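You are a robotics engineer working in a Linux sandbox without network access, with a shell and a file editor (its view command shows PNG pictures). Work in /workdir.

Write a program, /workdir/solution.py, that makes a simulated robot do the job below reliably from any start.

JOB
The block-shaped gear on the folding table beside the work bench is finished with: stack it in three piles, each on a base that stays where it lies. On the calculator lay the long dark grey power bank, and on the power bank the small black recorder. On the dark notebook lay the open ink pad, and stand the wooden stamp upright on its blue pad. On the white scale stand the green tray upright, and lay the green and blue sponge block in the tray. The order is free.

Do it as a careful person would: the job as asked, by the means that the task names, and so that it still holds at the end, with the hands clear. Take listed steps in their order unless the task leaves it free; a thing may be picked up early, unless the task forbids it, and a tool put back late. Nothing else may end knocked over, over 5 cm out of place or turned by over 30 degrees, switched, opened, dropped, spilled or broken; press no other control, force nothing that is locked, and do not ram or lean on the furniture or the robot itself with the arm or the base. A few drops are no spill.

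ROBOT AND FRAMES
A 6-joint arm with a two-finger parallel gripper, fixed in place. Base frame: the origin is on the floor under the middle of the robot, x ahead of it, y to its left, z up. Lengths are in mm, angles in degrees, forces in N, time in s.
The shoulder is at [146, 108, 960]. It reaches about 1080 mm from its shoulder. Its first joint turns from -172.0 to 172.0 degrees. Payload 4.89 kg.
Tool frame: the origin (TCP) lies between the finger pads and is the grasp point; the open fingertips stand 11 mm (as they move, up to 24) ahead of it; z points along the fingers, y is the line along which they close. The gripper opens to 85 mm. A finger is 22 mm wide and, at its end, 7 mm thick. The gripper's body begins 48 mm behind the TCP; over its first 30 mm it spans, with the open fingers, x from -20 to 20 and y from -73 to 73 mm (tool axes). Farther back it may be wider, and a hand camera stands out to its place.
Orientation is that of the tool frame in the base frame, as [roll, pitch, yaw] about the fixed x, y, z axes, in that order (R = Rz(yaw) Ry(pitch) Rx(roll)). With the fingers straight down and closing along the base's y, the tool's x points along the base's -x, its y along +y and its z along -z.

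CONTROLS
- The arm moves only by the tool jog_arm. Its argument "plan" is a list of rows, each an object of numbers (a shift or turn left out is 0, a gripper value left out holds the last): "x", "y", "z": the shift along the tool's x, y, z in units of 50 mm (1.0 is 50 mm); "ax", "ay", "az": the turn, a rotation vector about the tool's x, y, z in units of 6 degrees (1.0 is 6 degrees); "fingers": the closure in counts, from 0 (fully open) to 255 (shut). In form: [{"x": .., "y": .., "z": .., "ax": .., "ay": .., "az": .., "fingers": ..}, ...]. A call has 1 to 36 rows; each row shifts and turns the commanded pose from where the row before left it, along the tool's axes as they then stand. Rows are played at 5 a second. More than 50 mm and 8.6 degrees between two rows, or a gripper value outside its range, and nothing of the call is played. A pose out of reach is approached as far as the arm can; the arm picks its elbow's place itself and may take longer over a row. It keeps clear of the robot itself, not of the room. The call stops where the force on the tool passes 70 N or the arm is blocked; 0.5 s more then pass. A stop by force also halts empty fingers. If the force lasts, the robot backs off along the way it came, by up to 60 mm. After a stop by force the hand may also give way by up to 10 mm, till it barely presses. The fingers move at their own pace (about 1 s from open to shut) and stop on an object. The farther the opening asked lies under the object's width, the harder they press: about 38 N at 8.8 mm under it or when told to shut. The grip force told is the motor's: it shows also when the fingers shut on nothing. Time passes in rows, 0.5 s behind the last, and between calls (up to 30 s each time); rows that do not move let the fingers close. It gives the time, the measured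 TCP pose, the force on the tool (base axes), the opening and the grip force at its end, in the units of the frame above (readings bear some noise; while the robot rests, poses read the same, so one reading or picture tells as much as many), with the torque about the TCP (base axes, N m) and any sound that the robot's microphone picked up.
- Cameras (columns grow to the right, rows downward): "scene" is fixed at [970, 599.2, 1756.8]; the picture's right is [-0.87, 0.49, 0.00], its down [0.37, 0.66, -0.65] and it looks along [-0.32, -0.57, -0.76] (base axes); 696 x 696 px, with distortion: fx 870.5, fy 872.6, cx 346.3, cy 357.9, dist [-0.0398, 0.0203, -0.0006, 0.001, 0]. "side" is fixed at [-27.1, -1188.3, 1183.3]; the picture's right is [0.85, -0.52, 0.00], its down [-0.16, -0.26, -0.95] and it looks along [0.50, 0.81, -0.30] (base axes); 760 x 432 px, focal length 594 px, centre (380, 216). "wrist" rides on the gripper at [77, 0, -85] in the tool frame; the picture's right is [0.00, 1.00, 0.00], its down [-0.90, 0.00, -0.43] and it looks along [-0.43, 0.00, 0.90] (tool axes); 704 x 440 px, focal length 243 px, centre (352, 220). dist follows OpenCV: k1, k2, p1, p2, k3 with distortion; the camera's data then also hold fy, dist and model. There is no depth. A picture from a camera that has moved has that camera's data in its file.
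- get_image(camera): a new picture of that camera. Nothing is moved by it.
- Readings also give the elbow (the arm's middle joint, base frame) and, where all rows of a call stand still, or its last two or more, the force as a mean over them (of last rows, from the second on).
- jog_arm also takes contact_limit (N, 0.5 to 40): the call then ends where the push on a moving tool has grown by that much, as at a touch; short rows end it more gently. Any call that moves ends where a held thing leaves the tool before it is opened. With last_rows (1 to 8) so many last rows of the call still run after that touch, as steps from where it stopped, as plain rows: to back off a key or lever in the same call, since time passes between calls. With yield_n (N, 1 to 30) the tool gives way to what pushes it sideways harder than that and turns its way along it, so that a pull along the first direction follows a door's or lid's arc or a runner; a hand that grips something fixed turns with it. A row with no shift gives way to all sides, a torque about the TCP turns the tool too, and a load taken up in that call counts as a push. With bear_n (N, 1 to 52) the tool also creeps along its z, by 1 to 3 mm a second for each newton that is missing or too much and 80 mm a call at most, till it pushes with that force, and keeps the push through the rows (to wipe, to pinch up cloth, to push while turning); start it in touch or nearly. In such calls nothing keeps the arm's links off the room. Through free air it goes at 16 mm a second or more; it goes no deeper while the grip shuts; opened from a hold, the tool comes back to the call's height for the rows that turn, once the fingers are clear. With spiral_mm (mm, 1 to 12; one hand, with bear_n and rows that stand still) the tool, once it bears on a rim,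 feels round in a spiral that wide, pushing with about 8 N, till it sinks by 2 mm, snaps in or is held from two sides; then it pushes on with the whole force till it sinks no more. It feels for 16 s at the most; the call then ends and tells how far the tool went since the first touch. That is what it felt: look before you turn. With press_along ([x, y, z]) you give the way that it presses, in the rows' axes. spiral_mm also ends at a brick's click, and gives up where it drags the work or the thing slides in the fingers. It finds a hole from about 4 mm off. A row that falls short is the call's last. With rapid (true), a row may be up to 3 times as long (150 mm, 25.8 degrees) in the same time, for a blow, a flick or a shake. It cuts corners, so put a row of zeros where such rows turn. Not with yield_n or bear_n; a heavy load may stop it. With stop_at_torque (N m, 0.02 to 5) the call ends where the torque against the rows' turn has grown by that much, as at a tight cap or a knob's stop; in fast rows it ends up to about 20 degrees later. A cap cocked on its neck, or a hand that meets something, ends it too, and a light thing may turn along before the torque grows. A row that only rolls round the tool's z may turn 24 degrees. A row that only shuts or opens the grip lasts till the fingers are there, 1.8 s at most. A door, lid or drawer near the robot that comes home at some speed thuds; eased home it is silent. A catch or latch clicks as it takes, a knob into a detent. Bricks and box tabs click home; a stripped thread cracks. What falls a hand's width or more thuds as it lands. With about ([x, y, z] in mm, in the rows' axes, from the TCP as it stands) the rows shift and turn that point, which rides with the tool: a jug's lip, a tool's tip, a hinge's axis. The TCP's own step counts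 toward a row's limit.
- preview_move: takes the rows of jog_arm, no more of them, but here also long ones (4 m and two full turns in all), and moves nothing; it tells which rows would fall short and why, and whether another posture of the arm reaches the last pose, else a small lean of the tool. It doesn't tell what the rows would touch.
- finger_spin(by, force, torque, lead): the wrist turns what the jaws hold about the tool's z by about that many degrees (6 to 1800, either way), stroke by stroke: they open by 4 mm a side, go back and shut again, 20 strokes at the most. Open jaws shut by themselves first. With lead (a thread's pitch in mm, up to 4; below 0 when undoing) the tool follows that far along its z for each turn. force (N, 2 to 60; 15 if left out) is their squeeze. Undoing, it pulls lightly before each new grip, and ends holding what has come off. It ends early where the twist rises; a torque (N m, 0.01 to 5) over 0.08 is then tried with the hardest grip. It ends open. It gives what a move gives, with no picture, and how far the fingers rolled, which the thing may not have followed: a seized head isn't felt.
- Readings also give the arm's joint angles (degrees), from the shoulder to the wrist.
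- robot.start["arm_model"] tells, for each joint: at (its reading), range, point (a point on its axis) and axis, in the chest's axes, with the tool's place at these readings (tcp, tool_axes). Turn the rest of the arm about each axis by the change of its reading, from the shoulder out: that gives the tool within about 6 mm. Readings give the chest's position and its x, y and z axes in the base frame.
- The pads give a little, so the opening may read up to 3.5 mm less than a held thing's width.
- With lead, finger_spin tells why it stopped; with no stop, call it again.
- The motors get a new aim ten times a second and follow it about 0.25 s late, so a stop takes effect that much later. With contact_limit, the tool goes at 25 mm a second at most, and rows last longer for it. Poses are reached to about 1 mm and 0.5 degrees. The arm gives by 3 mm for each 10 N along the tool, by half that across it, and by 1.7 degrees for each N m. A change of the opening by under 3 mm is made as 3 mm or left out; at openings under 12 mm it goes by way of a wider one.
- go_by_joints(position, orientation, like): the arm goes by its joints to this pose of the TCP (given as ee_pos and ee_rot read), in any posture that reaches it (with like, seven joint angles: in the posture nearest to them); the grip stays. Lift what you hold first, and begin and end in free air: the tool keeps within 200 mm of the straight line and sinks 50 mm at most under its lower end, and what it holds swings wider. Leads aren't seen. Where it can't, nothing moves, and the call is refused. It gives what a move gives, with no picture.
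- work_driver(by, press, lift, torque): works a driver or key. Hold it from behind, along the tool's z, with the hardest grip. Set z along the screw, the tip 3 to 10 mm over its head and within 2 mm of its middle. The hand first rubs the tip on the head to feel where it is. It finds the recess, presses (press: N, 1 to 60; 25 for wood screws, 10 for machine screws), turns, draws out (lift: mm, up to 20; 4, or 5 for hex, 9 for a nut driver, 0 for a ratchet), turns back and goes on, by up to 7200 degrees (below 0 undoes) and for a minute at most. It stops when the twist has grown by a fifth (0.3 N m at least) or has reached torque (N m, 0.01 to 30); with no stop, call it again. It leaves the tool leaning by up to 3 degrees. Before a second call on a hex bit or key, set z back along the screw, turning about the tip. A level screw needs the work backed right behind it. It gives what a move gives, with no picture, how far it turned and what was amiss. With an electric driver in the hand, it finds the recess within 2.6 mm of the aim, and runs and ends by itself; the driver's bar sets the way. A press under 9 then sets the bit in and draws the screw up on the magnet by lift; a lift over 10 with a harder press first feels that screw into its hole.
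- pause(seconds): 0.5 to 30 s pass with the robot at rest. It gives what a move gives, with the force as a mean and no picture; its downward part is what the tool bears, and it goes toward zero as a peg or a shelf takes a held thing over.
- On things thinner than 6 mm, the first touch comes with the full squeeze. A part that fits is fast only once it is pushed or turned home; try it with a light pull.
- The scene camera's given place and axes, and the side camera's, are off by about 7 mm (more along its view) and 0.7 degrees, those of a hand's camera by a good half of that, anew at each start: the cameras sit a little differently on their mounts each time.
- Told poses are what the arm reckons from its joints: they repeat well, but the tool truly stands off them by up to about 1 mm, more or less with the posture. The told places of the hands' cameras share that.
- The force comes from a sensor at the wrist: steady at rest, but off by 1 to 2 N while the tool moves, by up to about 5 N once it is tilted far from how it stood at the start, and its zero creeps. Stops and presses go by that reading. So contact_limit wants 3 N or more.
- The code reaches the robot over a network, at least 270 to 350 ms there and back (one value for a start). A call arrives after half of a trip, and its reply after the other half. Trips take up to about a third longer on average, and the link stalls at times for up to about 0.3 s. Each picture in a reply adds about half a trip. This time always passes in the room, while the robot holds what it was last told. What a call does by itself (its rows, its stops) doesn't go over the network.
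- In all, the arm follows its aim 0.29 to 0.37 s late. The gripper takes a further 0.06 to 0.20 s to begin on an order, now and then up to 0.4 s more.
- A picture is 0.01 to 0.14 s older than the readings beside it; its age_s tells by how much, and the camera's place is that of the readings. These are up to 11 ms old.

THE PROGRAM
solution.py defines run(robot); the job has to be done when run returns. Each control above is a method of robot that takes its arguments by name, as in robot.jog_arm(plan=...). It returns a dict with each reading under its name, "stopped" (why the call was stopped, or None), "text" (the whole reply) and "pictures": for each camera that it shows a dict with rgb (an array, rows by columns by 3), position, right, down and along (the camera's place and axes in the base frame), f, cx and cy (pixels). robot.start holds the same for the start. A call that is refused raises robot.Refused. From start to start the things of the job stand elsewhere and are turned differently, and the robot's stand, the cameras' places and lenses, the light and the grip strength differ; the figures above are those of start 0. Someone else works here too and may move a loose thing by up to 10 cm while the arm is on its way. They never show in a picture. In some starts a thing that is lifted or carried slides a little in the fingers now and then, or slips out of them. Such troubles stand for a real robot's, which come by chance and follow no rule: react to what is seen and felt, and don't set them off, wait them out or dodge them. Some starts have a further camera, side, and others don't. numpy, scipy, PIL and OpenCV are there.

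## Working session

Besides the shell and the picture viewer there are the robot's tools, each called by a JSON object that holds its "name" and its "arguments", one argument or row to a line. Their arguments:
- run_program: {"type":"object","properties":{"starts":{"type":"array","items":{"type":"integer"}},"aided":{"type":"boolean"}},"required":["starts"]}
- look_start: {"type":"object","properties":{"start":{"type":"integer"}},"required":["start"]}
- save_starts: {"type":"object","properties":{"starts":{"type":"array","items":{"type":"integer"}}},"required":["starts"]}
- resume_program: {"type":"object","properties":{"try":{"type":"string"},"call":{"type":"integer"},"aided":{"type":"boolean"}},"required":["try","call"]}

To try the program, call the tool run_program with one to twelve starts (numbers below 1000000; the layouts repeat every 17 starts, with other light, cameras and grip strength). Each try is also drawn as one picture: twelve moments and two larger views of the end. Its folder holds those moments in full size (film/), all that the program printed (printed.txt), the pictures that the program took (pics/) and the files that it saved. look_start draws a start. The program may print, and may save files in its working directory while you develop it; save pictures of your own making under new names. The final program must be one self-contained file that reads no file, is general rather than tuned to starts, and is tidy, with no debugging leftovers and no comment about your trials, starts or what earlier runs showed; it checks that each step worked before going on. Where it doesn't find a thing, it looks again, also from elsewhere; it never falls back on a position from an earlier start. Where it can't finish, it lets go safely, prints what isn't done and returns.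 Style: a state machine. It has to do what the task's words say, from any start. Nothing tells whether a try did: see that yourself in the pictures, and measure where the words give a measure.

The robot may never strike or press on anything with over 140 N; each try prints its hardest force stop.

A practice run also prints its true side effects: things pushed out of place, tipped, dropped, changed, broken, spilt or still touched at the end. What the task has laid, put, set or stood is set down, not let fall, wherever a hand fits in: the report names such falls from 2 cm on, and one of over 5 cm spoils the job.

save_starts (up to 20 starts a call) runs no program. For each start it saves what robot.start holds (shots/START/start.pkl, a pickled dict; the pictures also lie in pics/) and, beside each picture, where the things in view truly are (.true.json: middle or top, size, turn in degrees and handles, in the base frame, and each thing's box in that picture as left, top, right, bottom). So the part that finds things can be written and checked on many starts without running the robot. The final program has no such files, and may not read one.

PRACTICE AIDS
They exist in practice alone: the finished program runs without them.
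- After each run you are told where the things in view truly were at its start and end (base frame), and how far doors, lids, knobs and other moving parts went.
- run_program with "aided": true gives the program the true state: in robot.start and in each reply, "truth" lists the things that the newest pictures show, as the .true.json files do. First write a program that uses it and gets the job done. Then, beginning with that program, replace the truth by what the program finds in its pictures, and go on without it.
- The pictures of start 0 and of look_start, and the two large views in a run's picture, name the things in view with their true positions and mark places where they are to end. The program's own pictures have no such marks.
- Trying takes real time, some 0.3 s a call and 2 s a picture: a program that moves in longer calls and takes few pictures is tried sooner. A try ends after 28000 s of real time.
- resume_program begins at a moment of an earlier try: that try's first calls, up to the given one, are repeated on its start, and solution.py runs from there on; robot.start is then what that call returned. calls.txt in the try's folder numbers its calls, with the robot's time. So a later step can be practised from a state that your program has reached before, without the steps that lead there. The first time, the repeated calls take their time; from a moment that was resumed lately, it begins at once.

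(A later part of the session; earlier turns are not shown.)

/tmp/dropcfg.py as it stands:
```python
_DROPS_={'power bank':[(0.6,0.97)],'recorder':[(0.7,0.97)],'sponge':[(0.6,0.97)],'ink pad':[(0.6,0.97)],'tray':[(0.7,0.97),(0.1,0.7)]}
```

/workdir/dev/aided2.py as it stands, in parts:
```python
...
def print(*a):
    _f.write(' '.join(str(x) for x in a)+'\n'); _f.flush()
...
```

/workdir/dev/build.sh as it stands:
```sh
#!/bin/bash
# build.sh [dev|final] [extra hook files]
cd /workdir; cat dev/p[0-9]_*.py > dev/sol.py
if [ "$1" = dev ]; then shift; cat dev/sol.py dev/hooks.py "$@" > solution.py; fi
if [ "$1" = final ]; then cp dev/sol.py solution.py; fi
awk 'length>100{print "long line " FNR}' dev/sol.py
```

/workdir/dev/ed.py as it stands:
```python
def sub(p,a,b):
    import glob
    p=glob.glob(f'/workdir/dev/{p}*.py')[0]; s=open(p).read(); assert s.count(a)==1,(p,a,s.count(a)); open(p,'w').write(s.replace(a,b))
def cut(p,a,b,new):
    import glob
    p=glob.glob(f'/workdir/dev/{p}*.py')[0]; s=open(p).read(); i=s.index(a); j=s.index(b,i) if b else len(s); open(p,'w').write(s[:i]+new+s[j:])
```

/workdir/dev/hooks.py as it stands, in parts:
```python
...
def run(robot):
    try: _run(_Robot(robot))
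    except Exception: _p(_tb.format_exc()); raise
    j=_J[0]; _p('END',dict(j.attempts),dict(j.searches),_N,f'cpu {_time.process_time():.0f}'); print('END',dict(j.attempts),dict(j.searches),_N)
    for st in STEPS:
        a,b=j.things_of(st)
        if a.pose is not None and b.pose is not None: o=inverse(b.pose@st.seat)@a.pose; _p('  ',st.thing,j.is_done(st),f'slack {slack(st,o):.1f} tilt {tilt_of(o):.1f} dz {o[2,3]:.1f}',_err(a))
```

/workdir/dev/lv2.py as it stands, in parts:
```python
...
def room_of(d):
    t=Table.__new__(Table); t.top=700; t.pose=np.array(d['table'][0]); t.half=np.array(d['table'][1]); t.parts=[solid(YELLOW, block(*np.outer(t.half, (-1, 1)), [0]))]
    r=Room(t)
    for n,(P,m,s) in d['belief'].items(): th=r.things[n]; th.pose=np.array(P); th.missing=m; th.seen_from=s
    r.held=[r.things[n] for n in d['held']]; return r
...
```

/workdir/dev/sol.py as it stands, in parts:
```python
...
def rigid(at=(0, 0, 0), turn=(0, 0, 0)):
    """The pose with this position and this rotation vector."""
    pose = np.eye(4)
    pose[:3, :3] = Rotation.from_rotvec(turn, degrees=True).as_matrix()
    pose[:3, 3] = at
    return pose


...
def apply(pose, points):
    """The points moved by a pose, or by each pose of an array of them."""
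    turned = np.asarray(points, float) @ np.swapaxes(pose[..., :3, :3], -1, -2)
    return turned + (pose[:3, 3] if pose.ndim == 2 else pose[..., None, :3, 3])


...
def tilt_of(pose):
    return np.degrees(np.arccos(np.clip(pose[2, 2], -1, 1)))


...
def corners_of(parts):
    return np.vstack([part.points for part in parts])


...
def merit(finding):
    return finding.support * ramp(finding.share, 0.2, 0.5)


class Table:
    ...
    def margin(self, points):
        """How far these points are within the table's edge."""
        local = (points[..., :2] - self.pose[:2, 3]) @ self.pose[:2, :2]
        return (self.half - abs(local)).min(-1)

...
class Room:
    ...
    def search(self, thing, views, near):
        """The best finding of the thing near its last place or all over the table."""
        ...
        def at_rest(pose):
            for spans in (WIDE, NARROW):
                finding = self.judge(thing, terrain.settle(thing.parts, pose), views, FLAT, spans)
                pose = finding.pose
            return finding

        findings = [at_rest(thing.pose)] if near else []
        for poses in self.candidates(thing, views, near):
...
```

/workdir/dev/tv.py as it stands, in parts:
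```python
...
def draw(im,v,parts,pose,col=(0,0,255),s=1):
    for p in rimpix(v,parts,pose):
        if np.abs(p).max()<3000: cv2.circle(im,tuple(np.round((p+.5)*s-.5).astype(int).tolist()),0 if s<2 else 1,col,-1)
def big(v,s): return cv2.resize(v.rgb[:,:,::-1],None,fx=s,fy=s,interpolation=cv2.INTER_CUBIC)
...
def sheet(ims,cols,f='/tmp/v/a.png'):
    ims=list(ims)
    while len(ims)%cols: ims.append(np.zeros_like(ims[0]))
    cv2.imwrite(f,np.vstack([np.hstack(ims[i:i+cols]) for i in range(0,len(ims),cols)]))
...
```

```bash
cd /workdir/dev; sed -i 's/j\.things_of/j.room.things_of/; s/j\.is_done/j.room.is_done/' hooks.py; python t_plan.py $(seq 0 16) | cut -c1-250; python t_search.py 20 rec sponge tray power ink; python t_false.py stamp sponge rec
```

```text
0 power c0/0 t0 r526 g39/35 z48 | recor c0/0 t0 r531 g29/29 z57 | spong c0/0 t15 r536 g62/45 z50 | ink p c0/0 t0 r740 g29/31 z38 | stamp c0/0 t0 r743 g38/44 z44 | tray c0/0 t10 r528 g67/64 z44 3.5
1 power c0/0 t0 r570 g39/35 z48 | recor c0/0 t0 r574 g29/29 z57 | spong c0/0 t15 r562 g62/45 z48 | ink p c0/0 t0 r763 g28/30 z38 | stamp c0/0 t0 r766 g38/44 z44 | tray c0/0 t10 r583 g67/64 z44 3.2
2 power c0/0 t0 r577 g39/35 z48 | recor c0/0 t0 r581 g29/29 z57 | spong c0/0 t15 r582 g62/45 z52 | ink p c0/0 t0 r750 g25/27 z61 | stamp c0/0 t0 r752 g34/40 z44 | tray c0/0 t10 r579 g67/64 z44 2.9
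3 power c0/0 t0 r537 g39/35 z47 | recor c0/0 t0 r543 g29/29 z57 | spong c0/0 t15 r561 g62/45 z56 | ink p c0/0 t0 r733 g38/40 z38 | stamp c0/0 t0 r737 g48/53 z44 | tray c0/0 t10 r528 g67/64 z44 2.9
4 power c0/0 t0 r492 g68/69 z47 | recor c0/0 t0 r495 g71/66 z58 | spong c0/0 t15 r536 g62/45 z52 | ink p c0/0 t0 r727 g21/23 z38 | stamp c0/0 t0 r731 g31/37 z44 | tray c0/0 t10 r528 g67/64 z44 2.9
5 power c0/0 t0 r526 g39/35 z48 | recor c0/0 t0 r527 g39/39 z58 | spong c0/0 t15 r536 g62/45 z49 | ink p c0/0 t0 r718 g31/33 z38 | stamp c0/0 t0 r721 g41/47 z44 | tray c0/0 t10 r528 g67/64 z44 3.0
6 power c0/0 t0 r577 g39/35 z47 | recor c0/0 t0 r581 g29/29 z57 | spong c0/0 t15 r582 g62/45 z51 | ink p c0/0 t0 r750 g25/27 z38 | stamp c0/0 t0 r752 g34/40 z44 | tray c0/0 t10 r579 g67/64 z44 3.1
7 power c0/0 t0 r577 g39/35 z48 | recor c0/0 t0 r581 g29/29 z57 | spong c0/0 t15 r582 g62/45 z51 | ink p c0/0 t0 r758 g24/25 z38 | stamp c0/0 t0 r761 g33/39 z44 | tray c0/0 t10 r579 g67/64 z44 3.0
8 power c0/0 t0 r587 g39/35 z47 | recor c0/0 t0 r593 g29/29 z57 | spong c0/0 t15 r605 g62/45 z50 | ink p c0/0 t0 r778 g85/86 z38 | stamp c0/0 t0 r781 g93/98 z44 | tray c0/0 t10 r579 g67/64 z44 3.2
9 power c0/0 t0 r538 g39/35 z48 | recor c0/0 t0 r544 g29/29 z57 | spong c0/0 t15 r561 g62/45 z48 | ink p c0/0 t0 r734 g38/40 z38 | stamp c0/0 t0 r737 g48/53 z44 | tray c0/0 t10 r528 g67/64 z44 3.2
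10 power c0/0 t0 r496 g65/62 z48 | recor c0/0 t0 r500 g60/56 z58 | spong c0/0 t15 r536 g62/45 z51 | ink p c0/0 t0 r754 g31/33 z39 | stamp c0/0 t0 r757 g40/46 z44 | tray c0/0 t10 r528 g67/64 z44 3.0
11 power c0/0 t0 r621 g39/35 z47 | recor c0/0 t0 r624 g29/29 z57 | spong c0/0 t15 r609 g62/45 z49 | ink p c0/0 t0 r779 g33/35 z38 | stamp c0/0 t0 r781 g42/48 z44 | tray c0/0 t10 r633 g67/64 z44 3.0
12 power c0/0 t0 r577 g39/35 z47 | recor c0/0 t0 r581 g29/29 z57 | spong c0/0 t15 r582 g62/45 z53 | ink p c0/0 t0 r750 g25/27 z61 | stamp c0/0 t0 r752 g34/40 z44 | tray c0/0 t10 r579 g67/64 z44 2.9
13 power c0/0 t0 r621 g39/35 z48 | recor c0/0 t0 r622 g39/39 z58 | spong c0/0 t15 r609 g62/45 z48 | ink p c0/0 t0 r779 g33/35 z38 | stamp c0/0 t0 r781 g42/48 z44 | tray c0/0 t10 r633 g67/64 z44 2.8
14 power c0/0 t0 r587 g39/35 z47 | recor c0/0 t0 r593 g29/29 z57 | spong c0/0 t15 r605 g62/45 z55 | ink p c0/0 t0 r746 g35/37 z38 | stamp c0/0 t0 r748 g45/50 z44 | tray c0/0 t10 r579 g67/64 z44 2.8
15 power c0/0 t0 r570 g39/35 z48 | recor c0/0 t0 r574 g29/29 z57 | spong c12/0 t15 r561 g62/45 z51 | ink p c0/0 t0 r760 g17/19 z38 | stamp c0/0 t0 r775 g23/29 z44 | tray c0/0 t10 r582 g67/64 z44 2.9
16 power c0/0 t0 r577 g39/35 z47 | recor c0/0 t0 r577 g39/39 z58 | spong c0/0 t15 r582 g62/45 z48 | ink p c0/0 t0 r750 g25/27 z38 | stamp c0/0 t0 r752 g34/40 z44 | tray c0/0 t10 r579 g67/64 z44 2.8
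recorder    up=False n=13 bad=0 true merit [0.69 0.7  0.74] 
recorder    up=True n=20 bad=0 true merit [0.42 0.59 0.66] 
sponge      up=False n=20 bad=0 true merit [0.64 0.66 0.75] 
sponge      up=True n=20 bad=0 true merit [0.41 0.45 0.56] 
tray        up=False n=6 bad=0 true merit [0.79 0.79 0.81] 
power bank  up=False n=19 bad=1 true merit [0.65 0.66 0.72] 013_34:72(0.69<0.46 e22)
power bank  up=True n=8 bad=0 true merit [0.49 0.49 0.58] 
ink pad     up=False n=20 bad=0 true merit [0.67 0.73 0.78] 
ink pad     up=True n=11 bad=0 true merit [0.67 0.71 0.75] 
stamp 59 [0.17 0.26] [(0.31, '012_start33', 5), (0.31, '012_start33', 5), (0.44, '010_start21', 21)]
sponge 32 [0.16 0.28] [(0.3, '013_start34', 10), (0.3, '010_start21', 14), (0.37, '010_start19', 27)]
recorder 20 [0.27 0.49] [(0.48, '009_start9', 27), (0.52, '012_start32', 25), (0.52, '010_start20', 21)]
```

```bash
cd /workdir/dev; cat > /tmp/t1.py <<'E'
import sys; sys.path.insert(0,'/workdir/dev')
from t_replay import *
os.chdir('/workdir'); ims=[]
for run,k,n in [('010_start21',20,'stamp'),('012_start32',24,'recorder'),('010_start20',20,'recorder'),('009_start9',26,'recorder')]:
    R=rec(run); d=R[k]
    r=room_of({**d,'belief':d['after']}); th=r.things[n]; v=vw(d); ray=v.camera[:3,2]*0.97-v.camera[:3,1]*0.23; spot=v.eye+ray*(700-v.eye[2])/ray[2]
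    th.pose=rigid(spot); f=r.search(th,[v],True); im=big(v,1); draw(im,v,th.parts,f.pose,(0,0,255)); print(n,merit(f),f.share,f.pose[:3,3].round(),tilt_of(f.pose)); ims.append(im)
sheet(ims,2)
E
python /tmp/t1.py
```

```text
stamp 0.4381616753766551 0.6585365853658537 [ 727. -559.  729.] 105.76649626090067
recorder 0.5169410911938748 1.0 [1035.  213.  730.] 89.99999990688747
recorder 0.5196299916414236 1.0 [ 546. -574.  743.] 166.2107989344396
recorder 0.48288554620483626 1.0 [402.  99. 729.] 90.00000047098787
```

View /tmp/v/a.png

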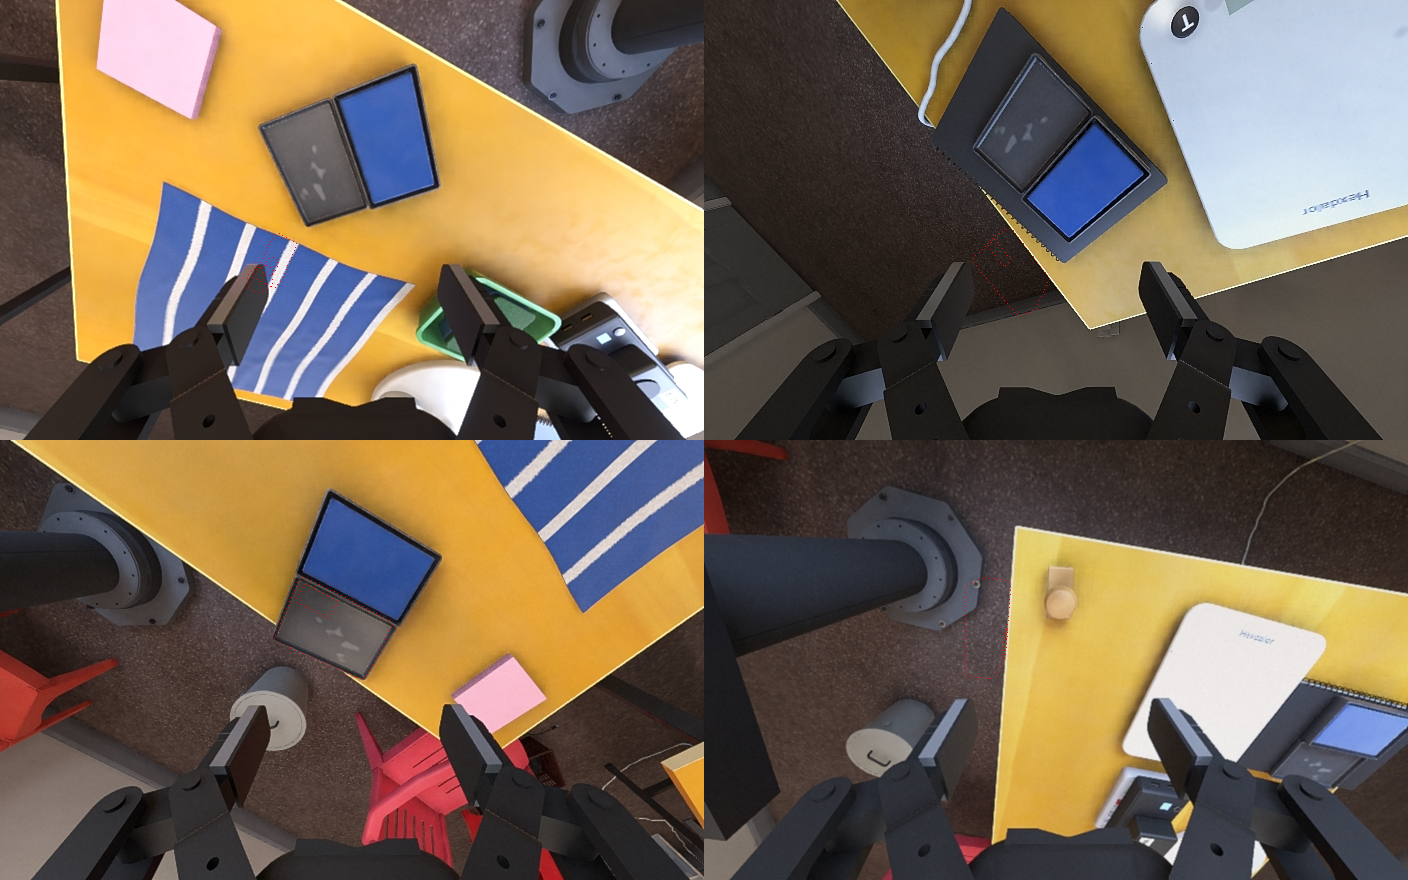

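```bash
cd /workdir/dev; python - <<'E'
from ed import *
sub('p4','''                pose = finding.pose
            return finding
''','''                pose = finding.pose
            on_table = self.table.margin(apply(pose, corners_of(thing.parts)).mean(0)) > 0
            return finding._replace(support=finding.support * on_table)
''')
E
bash build.sh; python t_false.py rec; cd ..;  echo "_DROPS_={'power bank':[(0.6,0.97)],'recorder':[(0.8,0.97)],'sponge':[(0.6,0.97)],'ink pad':[(0.6,0.97)],'tray':[(0.7,0.97),(0.1,0.7)]}" > /tmp/dropcfg.py; bash dev/build.sh dev /tmp/dropcfg.py dev/drop.py
```

```text
recorder 19 [0.32 0.43] [(0.43, '012_start33', 23), (0.44, '010_start21', 32), (0.52, '010_start25', 31)]
```

{"name": "run_program", "arguments": {
  "starts": [34,38,39,40],
  "aided": true
}}

```text
start 34: the program ran to its end; ended at 485 s after 229 calls; force stops 0; side effects: none; picture: runs/014_start34/film.png
truly, at the start (base frame, mm): power bank middle [540.0, -10.0, 714.0], turned 0.0 degrees; calculator middle [690.0, -100.0, 710.0], turned 0.0 degrees; small recorder middle [549.0, -155.0, 715.0], turned 0.0 degrees; ink pad middle [585.0, -530.0, 708.0], turned 66.0 degrees; notebook middle [900.0, 100.0, 706.0], turned -90.0 degrees; rubber stamp middle [546.0, 172.0, 734.0], turned -17.0 degrees; ink pad top [618.0, -545.0, 714.0], turned 66.0 degrees; green parts tray middle [700.0, -300.0, 717.0], turned -90.0 degrees; kitchen scale pan top [700.0, 138.0, 718.0], turned 0.0 degrees; sponge middle [570.0, -368.0, 716.0]; pass tray top [700.0, -300.0, 704.0], turned -90.0 degrees; sticky notes middle [610.0, -720.0, 705.0], turned -90.0 degrees
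truly, at the end (base frame, mm): power bank middle [690.0, -103.0, 730.0], turned 0.0 degrees; calculator middle [693.0, -101.0, 710.0], turned -2.0 degrees; small recorder middle [684.0, -125.0, 758.0], turned -13.0 degrees; ink pad middle [901.0, 97.0, 721.0], turned -180.0 degrees; notebook middle [900.0, 100.0, 706.0], turned -90.0 degrees; rubber stamp middle [903.0, 136.0, 761.0], turned 1.0 degrees; ink pad top [901.0, 133.0, 727.0], turned -180.0 degrees; green parts tray middle [701.0, 139.0, 735.0], turned -90.0 degrees; kitchen scale pan top [700.0, 138.0, 718.0], turned 0.0 degrees; sponge middle [701.0, 139.0, 738.0]; pass tray top [701.0, 139.0, 722.0], turned -90.0 degrees; power bank key middle [714.0, -45.0, 748.0], slid to -0.0 (shut 0.0, open 2.0); desk fan vanes middle [896.0, -256.0, 965.0], turned to 0.0 degrees (shut 0.0, open 180.0); desk fan middle [889.0, -215.0, 899.0], turned 10.0 degrees; kitchen scale tare button middle [755.0, 34.0, 719.0], slid to -0.0 (shut 0.0, open 2.0); desk fan speed dial middle [901.0, -284.0, 747.0], turned to 0.0 degrees (shut 0.0, open 120.0)
truly, parts that move: desk fan vanes turns from 0 (shut) to 180 (open) degrees: -0 at the start, -0 to -0 on the way, 0 at the end; desk fan speed dial turns from 0 (shut) to 120 (open) degrees: 0 at the start, 0 to 0 on the way, 0 at the end; power bank key slides from 0 (shut) to 2 (open) mm: -0 at the start, -0 to -0 on the way, -0 at the end; kitchen scale tare button slides from 0 (shut) to 2 (open) mm: -0 at the start, -0 to -0 on the way, -0 at the end
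All three piles are stacked.
END {'power bank': 2, 'recorder': 1, 'sponge': 2, 'ink pad': 2, 'stamp': 1, 'tray': 3} {} [229, 64]

start 38: the program ran to its end; ended at 581 s after 267 calls; force stops 0; side effects: recorder tipped; picture: runs/014_start38/film.png
truly, at the start (base frame, mm): power bank middle [511.0, -55.0, 714.0], turned -161.0 degrees; calculator middle [655.0, -120.0, 710.0], turned -12.0 degrees; small recorder middle [530.0, -220.0, 715.0], turned 173.0 degrees; ink pad middle [606.0, -542.0, 708.0], turned -131.0 degrees; notebook middle [904.0, 67.0, 706.0], turned 3.0 degrees; rubber stamp middle [487.0, 214.0, 734.0], turned -21.0 degrees; ink pad top [579.0, -518.0, 714.0], turned -131.0 degrees; green parts tray middle [700.0, -300.0, 717.0], turned -90.0 degrees; kitchen scale pan top [700.0, 138.0, 718.0], turned 0.0 degrees; sponge middle [547.0, -348.0, 716.0]; pass tray top [700.0, -300.0, 704.0], turned -90.0 degrees; power bank key middle [507.0, -119.0, 728.0], slid to -0.0 (shut 0.0, open 2.0); desk fan vanes middle [896.0, -256.0, 965.0], turned to -0.0 degrees (shut 0.0, open 180.0); desk fan middle [889.0, -215.0, 899.0], turned 10.0 degrees; kitchen scale tare button middle [755.0, 34.0, 719.0], slid to -0.0 (shut 0.0, open 2.0); kitchen scale middle [700.0, 120.0, 709.0], turned 0.0 degrees
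truly, at the end (base frame, mm): power bank middle [655.0, -123.0, 729.0], turned 168.0 degrees; calculator middle [685.0, -120.0, 710.0], turned -15.0 degrees; small recorder middle [574.0, -99.0, 730.0], turned -125.0 degrees; ink pad middle [892.0, 80.0, 721.0], turned -176.0 degrees; notebook middle [904.0, 67.0, 706.0], turned 3.0 degrees; rubber stamp middle [890.0, 117.0, 761.0], turned 4.0 degrees; ink pad top [890.0, 116.0, 727.0], turned -176.0 degrees; green parts tray middle [700.0, 138.0, 735.0], turned -90.0 degrees; kitchen scale pan top [700.0, 138.0, 718.0], turned 0.0 degrees; sponge middle [700.0, 137.0, 738.0]; pass tray top [700.0, 138.0, 722.0], turned -90.0 degrees; power bank key middle [618.0, -176.0, 741.0], slid to -0.0 (shut 0.0, open 2.0); desk fan vanes middle [896.0, -256.0, 965.0], turned to 0.0 degrees (shut 0.0, open 180.0); desk fan middle [889.0, -215.0, 899.0], turned 10.0 degrees; kitchen scale tare button middle [755.0, 34.0, 719.0], slid to -0.0 (shut 0.0, open 2.0); desk fan speed dial middle [901.0, -284.0, 747.0], turned to 0.0 degrees (shut 0.0, open 120.0)
truly, parts that move: power bank key slides from 0 (shut) to 2 (open) mm: -0 at the start, -0 to -0 on the way, -0 at the end; desk fan vanes turns from 0 (shut) to 180 (open) degrees: -0 at the start, -0 to -0 on the way, 0 at the end; kitchen scale tare button slides from 0 (shut) to 2 (open) mm: -0 at the start, -0 to -0 on the way, -0 at the end; desk fan speed dial turns from 0 (shut) to 120 (open) degrees: 0 at the start, 0 to 0 on the way, 0 at the end
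Not done: the recorder is not in its place on the power bank.
END {'power bank': 2, 'recorder': 10, 'sponge': 2, 'ink pad': 2, 'stamp': 1, 'tray': 3} {} [267, 82]

start 39: the program ran to its end; ended at 698 s after 313 calls; force stops 0; side effects: none; picture: runs/014_start39/film.png
truly, at the start (base frame, mm): power bank middle [538.0, 1.0, 714.0], turned -17.0 degrees; calculator middle [690.0, -100.0, 710.0], turned 0.0 degrees; small recorder middle [524.0, -176.0, 715.0], turned -99.0 degrees; ink pad middle [627.0, -611.0, 708.0], turned -88.0 degrees; notebook middle [918.0, 125.0, 706.0], turned -177.0 degrees; rubber stamp middle [501.0, 203.0, 734.0], turned 83.0 degrees; ink pad top [591.0, -612.0, 714.0], turned -88.0 degrees; green parts tray middle [700.0, -300.0, 717.0], turned -90.0 degrees; kitchen scale pan top [700.0, 138.0, 718.0], turned 0.0 degrees; sponge middle [600.0, -458.0, 716.0]; pass tray top [700.0, -300.0, 704.0], turned -90.0 degrees; power bank key middle [579.0, 50.0, 728.0], slid to -0.0 (shut 0.0, open 2.0); kitchen scale middle [700.0, 120.0, 709.0], turned 0.0 degrees; kitchen scale tare button middle [755.0, 34.0, 719.0], slid to -0.0 (shut 0.0, open 2.0); desk fan vanes middle [896.0, -256.0, 965.0], turned to -0.0 degrees (shut 0.0, open 180.0); desk fan middle [889.0, -215.0, 899.0], turned 10.0 degrees
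truly, at the end (base frame, mm): power bank middle [694.0, -99.0, 730.0], turned 180.0 degrees; calculator middle [690.0, -103.0, 710.0], turned 0.0 degrees; small recorder middle [689.0, -91.0, 760.0], turned -180.0 degrees; ink pad middle [917.0, 122.0, 721.0], turned -177.0 degrees; notebook middle [918.0, 125.0, 706.0], turned -177.0 degrees; rubber stamp middle [913.0, 158.0, 761.0], turned -176.0 degrees; ink pad top [915.0, 158.0, 727.0], turned -177.0 degrees; green parts tray middle [701.0, 138.0, 735.0], turned -90.0 degrees; kitchen scale pan top [700.0, 138.0, 718.0], turned 0.0 degrees; sponge middle [701.0, 142.0, 738.0]; pass tray top [701.0, 138.0, 722.0], turned -90.0 degrees; power bank key middle [668.0, -159.0, 742.0], slid to -0.0 (shut 0.0, open 2.0); desk fan vanes middle [896.0, -256.0, 965.0], turned to 0.0 degrees (shut 0.0, open 180.0); desk fan middle [889.0, -215.0, 899.0], turned 10.0 degrees; kitchen scale tare button middle [755.0, 34.0, 719.0], slid to -0.0 (shut 0.0, open 2.0); desk fan speed dial middle [901.0, -284.0, 747.0], turned to 0.0 degrees (shut 0.0, open 120.0)
truly, parts that move: power bank key slides from 0 (shut) to 2 (open) mm: -0 at the start, -0 to -0 on the way, -0 at the end; kitchen scale tare button slides from 0 (shut) to 2 (open) mm: -0 at the start, -0 to -0 on the way, -0 at the end; desk fan vanes turns from 0 (shut) to 180 (open) degrees: -0 at the start, -0 to -0 on the way, 0 at the end; desk fan speed dial turns from 0 (shut) to 120 (open) degrees: 0 at the start, 0 to 0 on the way, 0 at the end
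All three piles are stacked.
END {'power bank': 2, 'recorder': 1, 'sponge': 7, 'ink pad': 2, 'stamp': 1, 'tray': 3} {} [313, 93]

start 40: the program ran to its end; ended at 481 s after 240 calls; force stops 0; side effects: sponge was let fall 4 cm into its place; picture: runs/014_start40/film.png
truly, at the start (base frame, mm): power bank middle [574.0, -20.0, 714.0], turned 19.0 degrees; calculator middle [740.0, -100.0, 710.0], turned 0.0 degrees; small recorder middle [605.0, -204.0, 715.0], turned -64.0 degrees; ink pad middle [675.0, -517.0, 708.0], turned -20.0 degrees; notebook middle [950.0, 100.0, 706.0], turned -90.0 degrees; rubber stamp middle [565.0, 202.0, 734.0], turned 59.0 degrees; ink pad top [663.0, -551.0, 714.0], turned -20.0 degrees; green parts tray middle [750.0, -300.0, 717.0], turned -90.0 degrees; kitchen scale pan top [750.0, 138.0, 718.0], turned 0.0 degrees; sponge middle [625.0, -353.0, 716.0]; pass tray top [750.0, -300.0, 704.0], turned -90.0 degrees
truly, at the end (base frame, mm): power bank middle [741.0, -102.0, 730.0], turned 0.0 degrees; calculator middle [739.0, -102.0, 710.0], turned 1.0 degrees; small recorder middle [741.0, -115.0, 758.0], turned -180.0 degrees; ink pad middle [952.0, 96.0, 721.0], turned -90.0 degrees; notebook middle [950.0, 100.0, 706.0], turned -90.0 degrees; rubber stamp middle [916.0, 96.0, 761.0], turned 89.0 degrees; ink pad top [916.0, 96.0, 727.0], turned -90.0 degrees; green parts tray middle [750.0, 138.0, 735.0], turned -90.0 degrees; kitchen scale pan top [750.0, 138.0, 718.0], turned 0.0 degrees; sponge middle [757.0, 134.0, 738.0]; pass tray top [750.0, 138.0, 722.0], turned -90.0 degrees; power bank key middle [766.0, -44.0, 748.0], slid to -0.0 (shut 0.0, open 2.0); desk fan vanes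 middle [946.0, -256.0, 965.0], turned to 0.0 degrees (shut 0.0, open 180.0); desk fan middle [939.0, -215.0, 899.0], turned 10.0 degrees; kitchen scale tare button middle [805.0, 34.0, 719.0], slid to -0.0 (shut 0.0, open 2.0); folding table middle [800.0, -251.0, 350.0], turned -84.0 degrees
truly, parts that move: desk fan vanes turns from 0 (shut) to 180 (open) degrees: -0 at the start, -0 to -0 on the way, 0 at the end; desk fan speed dial turns from 0 (shut) to 120 (open) degrees: 0 at the start, 0 to 0 on the way, 0 at the end; power bank key slides from 0 (shut) to 2 (open) mm: -0 at the start, -0 to -0 on the way, -0 at the end; kitchen scale tare button slides from 0 (shut) to 2 (open) mm: -0 at the start, -0 to -0 on the way, -0 at the end
All three piles are stacked.
END {'power bank': 2, 'recorder': 2, 'sponge': 1, 'ink pad': 2, 'stamp': 1, 'tray': 3} {} [240, 68]
```

```bash
cd /workdir; dev/ev2.sh runs/014_start3{4,8,9} runs/014_start40 | cut -c1-170 | head -120
```

```text
== runs/014_start34
[CARRY power] DROP power bank 0.87
  p10 power bank True 2 0.69 at [679, -61, 718.0] tilt 3 err [1.3, 0.2, -0.1] yaw 0.3 tt 3
[CARRY recorder] DROP recorder 0.87
  p18 recorder True 2 0.62 at [685, -123, 743.0] tilt 3 err [1.2, 0.9, -0.3] yaw 0.8 tt 3
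[CARRY sponge] DROP sponge 0.83
  p23 sponge True 2 0.63 at [667, -317, 726.0] tilt 24 err [0.2, 0.2, -0.1] yaw nan tt None
[CARRY ink] DROP ink pad 0.73
  p32 ink pad True 2 0.59 at [671, 107, 718.0] tilt 0 err [-1.2, 1.7, 0.5] yaw 0.5 tt 0
[CARRY tray] DROP tray 0.62
  p47 tray True 2 0.79 at [553, 35, 700.0] tilt 0 err [-1.6, -0.2, 0.5] yaw 0.6 tt 0
  p49 sponge True 2 0.56 at [553, 35, 704.0] tilt 0 err [-1.8, 0.7, -0.5] yaw nan tt None
[CARRY tray] DROP tray 0.73
  p53 tray True 2 0.76 at [632, 81, 718.0] tilt 0 err [-0.9, -0.1, 0.5] yaw -0.1 tt 0
  p55 sponge True 2 0.55 at [632, 82, 722.0] tilt 0 err [-1, -0.3, -0.5] yaw nan tt None
  p56 sponge True 3 0.55 at [633, 82, 722.0] tilt 0 err [-0.1, 0.4, -0.5] yaw nan tt None
== runs/014_start38
[CARRY power] DROP power bank 0.75
  p10 power bank True 2 0.65 at [594, -94, 711.0] tilt 15 err [-1.5, 0.5, 2.6] yaw 1.2 tt 11
[CARRY recorder] DROP recorder 0.91
  p18 recorder True 2 0.75 at [587, -102, 729.0] tilt 90 err [-1.6, 0.5, -0.5] yaw -54.5 tt 90
taking recorder None
taking recorder None
taking recorder None
taking recorder None
taking recorder None
APPROACH recorder None cpu 22
taking recorder None
  p20 recorder True 2 0.63 at [587, -102, 729.0] tilt 90 err [-1.6, 0.4, -0.5] yaw -24.0 tt 90
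taking recorder None
taking recorder None
taking recorder None
taking recorder None
taking recorder None
APPROACH recorder None cpu 25
taking recorder None
  p22 recorder True 2 0.68 at [588, -102, 730.0] tilt 90 err [-0.6, -0.2, -0.5] yaw 82.4 tt 90
taking recorder None
taking recorder None
taking recorder None
taking recorder None
taking recorder None
APPROACH recorder None cpu 28
taking recorder None
  p24 recorder True 2 0.62 at [587, -101, 729.0] tilt 90 err [-2.1, 0.6, -0.5] yaw -39.9 tt 90
taking recorder None
taking recorder None
taking recorder None
taking recorder None
taking recorder None
APPROACH recorder None cpu 31
taking recorder None
  p26 recorder True 2 0.70 at [588, -102, 730.0] tilt 90 err [-0.4, 0, -0.5] yaw -82.2 tt 90
taking recorder None
taking recorder None
taking recorder None
taking recorder None
taking recorder None
APPROACH recorder None cpu 34
taking recorder None
  p28 recorder True 2 0.65 at [587, -102, 729.0] tilt 90 err [-1.5, 0.4, -0.5] yaw -53.5 tt 90
taking recorder None
taking recorder None
taking recorder None
taking recorder None
taking recorder None
APPROACH recorder None cpu 37
taking recorder None
  p30 recorder True 2 0.69 at [588, -102, 730.0] tilt 90 err [-0.4, -0.3, -0.5] yaw -81.3 tt 90
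taking recorder None
taking recorder None
taking recorder None
taking recorder None
taking recorder None
APPROACH recorder None cpu 40
taking recorder None
  p32 recorder True 2 0.69 at [587, -102, 729.0] tilt 90 err [-1.3, 0.3, -0.5] yaw -33.4 tt 90
taking recorder None
taking recorder None
taking recorder None
taking recorder None
taking recorder None
APPROACH recorder None cpu 42
taking recorder None
  p34 recorder True 2 0.70 at [588, -102, 730.0] tilt 90 err [-0.5, 0.1, -0.5] yaw -87.5 tt 90
taking recorder None
taking recorder None
taking recorder None
taking recorder None
taking recorder None
APPROACH recorder None cpu 45
taking recorder None
  p36 recorder True 2 0.68 at [588, -102, 729.0] tilt 90 err [-1, 0.6, -0.5] yaw -26.3 tt 90
[CARRY sponge] DROP sponge 0.92
  p41 sponge True 2 0.65 at [670, -300, 723.0] tilt 22 err [-1.7, 1.9, -1.2] yaw nan tt None
[CARRY ink] DROP ink pad 0.97
  p51 ink pad True 2 0.62 at [846, 110, 712.0] tilt 0 err [-1, 0.2, -2.5] yaw -0.5 tt 3
[CARRY tray] DROP tray 0.34
  p65 tray True 2 0.83 at [495, -93, 700.0] tilt 0 err [0.6, 0, 0.5] yaw 0.2 tt 0
  p67 sponge True 2 0.54 at [494, -94, 704.0] tilt 0 err [0.3, 0.7, -0.5] yaw nan tt None
  p68 sponge True 3 0.55 at [494, -94, 704.0] tilt 0 err [0.2, 0.9, -0.5] yaw nan tt None
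[CARRY tray] DROP tray 0.78
  p73 tray True 2 0.80 at [618, 92, 718.0] tilt 0 err [-0.4, -1.2, 0.5] yaw 0.1 tt 0
  p75 sponge True 2 0.59 at [618, 91, 722.0] tilt 0 err [-0.1, 0.3, -0.5] yaw nan tt None
== runs/014_start39
[CARRY power] DROP power bank 0.69
  p9 power bank True 2 0.50 at [605, -114, 710.0] tilt 7 err [4.1, 5.3, -1.4] yaw -2.4 tt 7
  p10 power bank True 3 0.50 at [604, -119, 710.0] tilt 7 err [3.6, 0.7, -1.4] yaw -0.4 tt 7
[CARRY recorder] DROP recorder 0.87
  p18 recorder True 2 0.59 at [690, -91, 744.0] tilt 3 err [0.9, -0.8, -0.9] yaw -0.8 tt 3
[CARRY sponge] DROP sponge 0.78
  p23 sponge True 2 0.41 at [690, -323, 718.0] tilt 20 err [-1.4, -1.4, -6.5] yaw nan tt None
  p24 sponge True 3 0.37 at [689, -325, 731.0] tilt 35 err [-0.4, -0.5, 4.4] yaw nan tt None
  p28 sponge True 2 0.43 at [689, -326, 728.0] tilt 35 err [-0.4, -1.4, 1.4] yaw nan tt None
  p29 sponge True 3 0.42 at [689, -326, 730.0] tilt 35 err [0, -1, 3.9] yaw nan tt None
  p33 sponge True 2 0.42 at [689, -326, 728.0] tilt 35 err [-0.6, -1.5, 1.5] yaw nan tt None
  p34 sponge True 3 0.40 at [689, -326, 730.0] tilt 35 err [-0.2, -1.2, 4.1] yaw nan tt None
  p38 sponge True 2 0.40 at [689, -326, 727.0] tilt 34 err [-0.5, -1.7, 1.1] yaw nan tt None
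  p39 sponge True 3 0.39 at [689, -326, 730.0] tilt 35 err [-0.1, -1.2, 3.8] yaw nan tt None
  p43 sponge True 2 0.42 at [689, -326, 727.0] tilt 35 err [-0.3, -1.6, 1.2] yaw nan tt None
```

```bash
cd /workdir; for r in runs/00[6-9]_* runs/01*; do dev/ev2.sh $r | grep -A1 "slip" | grep -v '^--' | tr '\n' ' ' | sed "s|^|${r#runs/} |; s/ err \[[^]]*\] yaw [-0-9.na]*//g; s/True //g" | cut -c1-330; echo; done | grep slip; awk '/DROP sponge/{f=1} f{print; n++} n>62{exit}' runs/014_start39/out.txt | cut -c1-170 | tail -45
```

```text
007_start10 [CARRY power] slip [610.3, -85.1, 767.8]   p9 power bank 2 0.76 at [557, -40, 700.0] tilt 0 tt 0 [CARRY ink] slip [518.1, -349.4, 743.9]   p64 ink pad 2 0.75 at [569, -380, 700.0] tilt 0 tt 0 
007_start2 [CARRY power] slip [576.9, -42.8, 746.0]   p8 power bank 2 0.78 at [576, -43, 700.0] tilt 0 tt 0 [CARRY recorder] slip [619.7, -218.0, 753.6]   p16 recorder 2 0.80 at [620, -218, 700.0] tilt 0 tt 0 [CARRY ink] slip [580.3, 16.2, 777.6]   p35 ink pad 2 0.74 at [601, -52, 700.0] tilt 0 tt 0 
009_start28 [CARRY ink] slip [663.6, -414.2, 763.0]   p24 ink pad 2 0.76 at [690, -406, 700.0] tilt 0 tt 0 
010_start17 [CARRY ink] slip [556.4, 33.9, 763.0]   p24 ink pad 2 0.67 at [515, -22, 700.0] tilt 0 tt 0 [CARRY tray] slip [550.6, -161.6, 762.6]   p39 tray 2 0.80 at [552, -160, 700.0] tilt 0 tt 0 
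010_start18 [CARRY ink] slip [615.0, -290.7, 743.9]   p22 ink pad 2 0.75 at [590, -345, 700.0] tilt 0 tt 0 [CARRY tray] slip [624.4, -263.0, 763.9]   p37 tray 2 0.81 at [694, -227, 700.0] tilt 0 tt 0 [CARRY sponge] slip [736.0, 170.1, 795.1]   p55 sponge 2 0.60 at [729, 222, 734.0] tilt 20 tt None 
010_start29 [CARRY power] slip [698.0, -86.5, 766.1]   p8 power bank 2 0.71 at [628, -55, 700.0] tilt 0 tt 0 [CARRY recorder] slip [699.7, -129.1, 784.1]   p16 recorder 2 0.67 at [645, -148, 709.0] tilt 7 tt 8 [CARRY ink] slip [660.1, 82.7, 783.3]   p32 ink pad 2 0.67 at [659, 35, 725.0] tilt 21 tt 21 
011_start18 [CARRY ink] slip [627.6, -333.0, 744.5]   p22 ink pad 2 0.77 at [620, -400, 700.0] tilt 0 tt 0 
012_start31 [CARRY power] slip [589.8, -59.8, 746.6]   p8 power bank 2 0.80 at [590, -59, 700.0] tilt 0 tt 0 [CARRY recorder] slip [685.7, -167.9, 783.6]   p16 recorder 2 0.73 at [644, -173, 707.0] tilt 9 tt 9 
012_start33 [CARRY recorder] slip [703.9, -95.9, 783.6]   p13 recorder 2 0.75 at [640, -110, 700.0] tilt 0 tt 0 [CARRY ink] slip [581.2, 58.9, 760.7]   p28 ink pad 2 0.76 at [586, -10, 700.0] tilt 0 tt 0 
013_start34 [CARRY power] slip [540.8, -10.1, 746.2]   p10 power bank 2 0.62 at [541, -9, 700.0] tilt 0 tt 0 [CARRY ink] slip [701.8, 114.4, 767.4]   p72 ink pad 2 0.55 at [641, 45, 724.0] tilt 5 tt 4 
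013_start37 [CARRY ink] slip [841.8, 94.4, 763.0]   p35 ink pad 2 0.62 at [767, 74, 718.0] tilt 0 tt 0 
    #81 jog 16   [710.6, -349.6, 864.2] [164.6, 14.5, -152.0] F [-1.1, -0.3, 0.2] w 85.1 0.0 t 177.5  
    #82 picture 24
       * sponge 0.33/1.00 0.37/1.00  at [693.0, -322.0, 718.0] tilt 20 err [2.2, -0.4, -6.5] yaw nan truetilt None from 219
         tray 0.30/0.97 0.71/0.91  at [702.0, -299.0, 700.0] tilt 0 err [2.3, 0.7, 0.5] yaw 0.1 truetilt 0 from 242
       find sponge True 3 0.37  at [689.0, -325.0, 731.0] tilt 35 err [-0.4, -0.5, 4.4] yaw nan truetilt None
APPROACH sponge tray cpu 37
       taking sponge ([-0.0, -18.4, 31.1], [684.2, -303.9, 759.6, -14.4, -36.0, -7.2], 77)
    #83 jog 10   [699.9, -259.0, 835.0] [-146.1, 15.4, 170.3] F [0.1, 1.8, -0.7] w 85.1 0.1 t 185.1  
    #84 jog 1 {'contact_limit': 8}  [700.9, -259.7, 834.2] [-146.4, 14.9, 170.3] F [0.5, 1.2, -0.8] w 85.1 0.0 t 186.2  
    #85 picture 25
       * sponge 0.33/1.00 0.33/1.00  at [690.0, -324.0, 731.0] tilt 35 err [1.3, 0.9, 4.4] yaw nan truetilt None from 197
         tray 0.56/0.79 0.75/0.80  at [702.0, -301.0, 700.0] tilt 0 err [1.9, -0.9, 0.5] yaw 0.6 truetilt 0 from 210
       taking sponge ([-0.0, -18.4, 31.1], [686.1, -302.3, 759.6, -15.2, -36.1, -6.7], 77)
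    #86 jog 1  24 [700.8, -259.8, 833.3] [-146.0, 14.7, 170.4] F [-0.5, 1.1, -0.4] w 77.1 0.0 t 189.5  
    #87 jog 1   [702.4, -257.9, 834.2] [-146.4, 14.9, 169.3] F [-0.4, 0.1, 0.1] w 77.1 0.0 t 190.6  
REACH sponge tray cpu 39
    #88 jog 26 {'contact_limit': 6}  [687.2, -302.3, 760.4] [-146.2, 15.3, 169.3] F [0.5, 1.3, -0.2] w 77.1 0.0 t 196.7  
    #89 picture 26
       * sponge 0.25/0.88 0.30/0.88 MISSING at [690.0, -324.0, 731.0] tilt 35 err [1.3, 0.9, 4.4] yaw nan truetilt None from 197
RELEASE sponge tray cpu 41
    #90 jog 9   [703.0, -258.7, 833.0] [-146.1, 15.3, 169.4] F [-0.3, 0.2, -1.3] w 77.1 0.1 t 201.6  
LOCATE sponge tray cpu 41
    #91 jog 14   [696.1, -384.4, 881.2] [-179.7, -15.0, 89.9] F [-1.3, 0.0, -0.4] w 77.1 0.0 t 205.4  
    #92 jog 1  0 [696.1, -384.3, 881.4] [-179.7, -14.9, 89.9] F [-1.3, 0.0, -0.4] w 85.1 0.0 t 206.7  
    #93 picture 27
         tray 0.54/1.00 0.72/1.00  at [702.0, -301.0, 700.0] tilt 0 err [1.9, -0.9, 0.5] yaw 0.6 truetilt 0 from 210
         fan 0.64/0.66 0.64/0.66  at [891.0, -220.0, 698.0] tilt 0 from 328
       find sponge True 1 0.45  at [688.0, -322.0, 722.0] tilt 19 err [-1.8, -2.6, -2.5] yaw nan truetilt None
    #94 jog 6   [641.9, -311.0, 909.6] [164.5, 15.1, 102.8] F [0.2, -0.4, -0.4] w 85.1 0.0 t 210.8  
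    #95 picture 28
       * sponge 0.37/1.00 0.38/1.00  at [690.0, -320.0, 722.0] tilt 19 err [-0.3, -0.4, -2.5] yaw nan truetilt None from 266
         tray 0.67/0.90 0.78/0.92  at [702.0, -301.0, 700.0] tilt 0 err [1.9, -0.9, 0.5] yaw 0.6 truetilt 0 from 210
       find sponge True 2 0.43  at [689.0, -326.0, 728.0] tilt 35 err [-0.4, -1.4, 1.4] yaw nan truetilt None
    #96 jog 11   [693.6, -354.2, 873.0] [164.7, 14.9, 177.9] F [-0.7, 0.1, -0.4] w 85.1 0.0 t 218.0  
    #97 picture 29
       * sponge 0.46/1.00 0.47/1.00  at [691.0, -325.0, 728.0] tilt 35 err [2.2, -0.5, 1.4] yaw nan truetilt None from 220
         tray 0.68/0.97 0.74/0.97  at [702.0, -301.0, 700.0] tilt 0 err [1.9, -0.9, 0.5] yaw 0.6 truetilt 0 from 210
       find sponge True 3 0.42  at [689.0, -326.0, 730.0] tilt 35 err [0.0, -1.0, 3.9] yaw nan truetilt None
APPROACH sponge tray cpu 50
       taking sponge ([-0.0, -6.4, 31.1], [695.2, -309.4, 756.9, -14.8, -36.6, -7.0], 77)
    #98 jog 8   [712.6, -262.2, 836.9] [-146.0, 15.1, 169.7] F [0.4, 1.0, -0.7] w 85.1 0.0 t 225.2  
    #99 jog 1 {'contact_limit': 8}  [712.4, -262.4, 832.9] [-145.3, 15.2, 170.5] F [0.9, 0.6, -0.1] w 85.1 0.0 t 226.3  
    #100 picture 30
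       * sponge 0.32/1.00 0.32/1.00  at [691.0, -324.0, 730.0] tilt 35 err [1.6, 0.7, 3.9] yaw nan truetilt None from 190
         tray 0.76/0.79 0.76/0.80  at [702.0, -301.0, 700.0] tilt 0 err [1.9, -0.9, 0.5] yaw 0.6 truetilt 0 from 203
```

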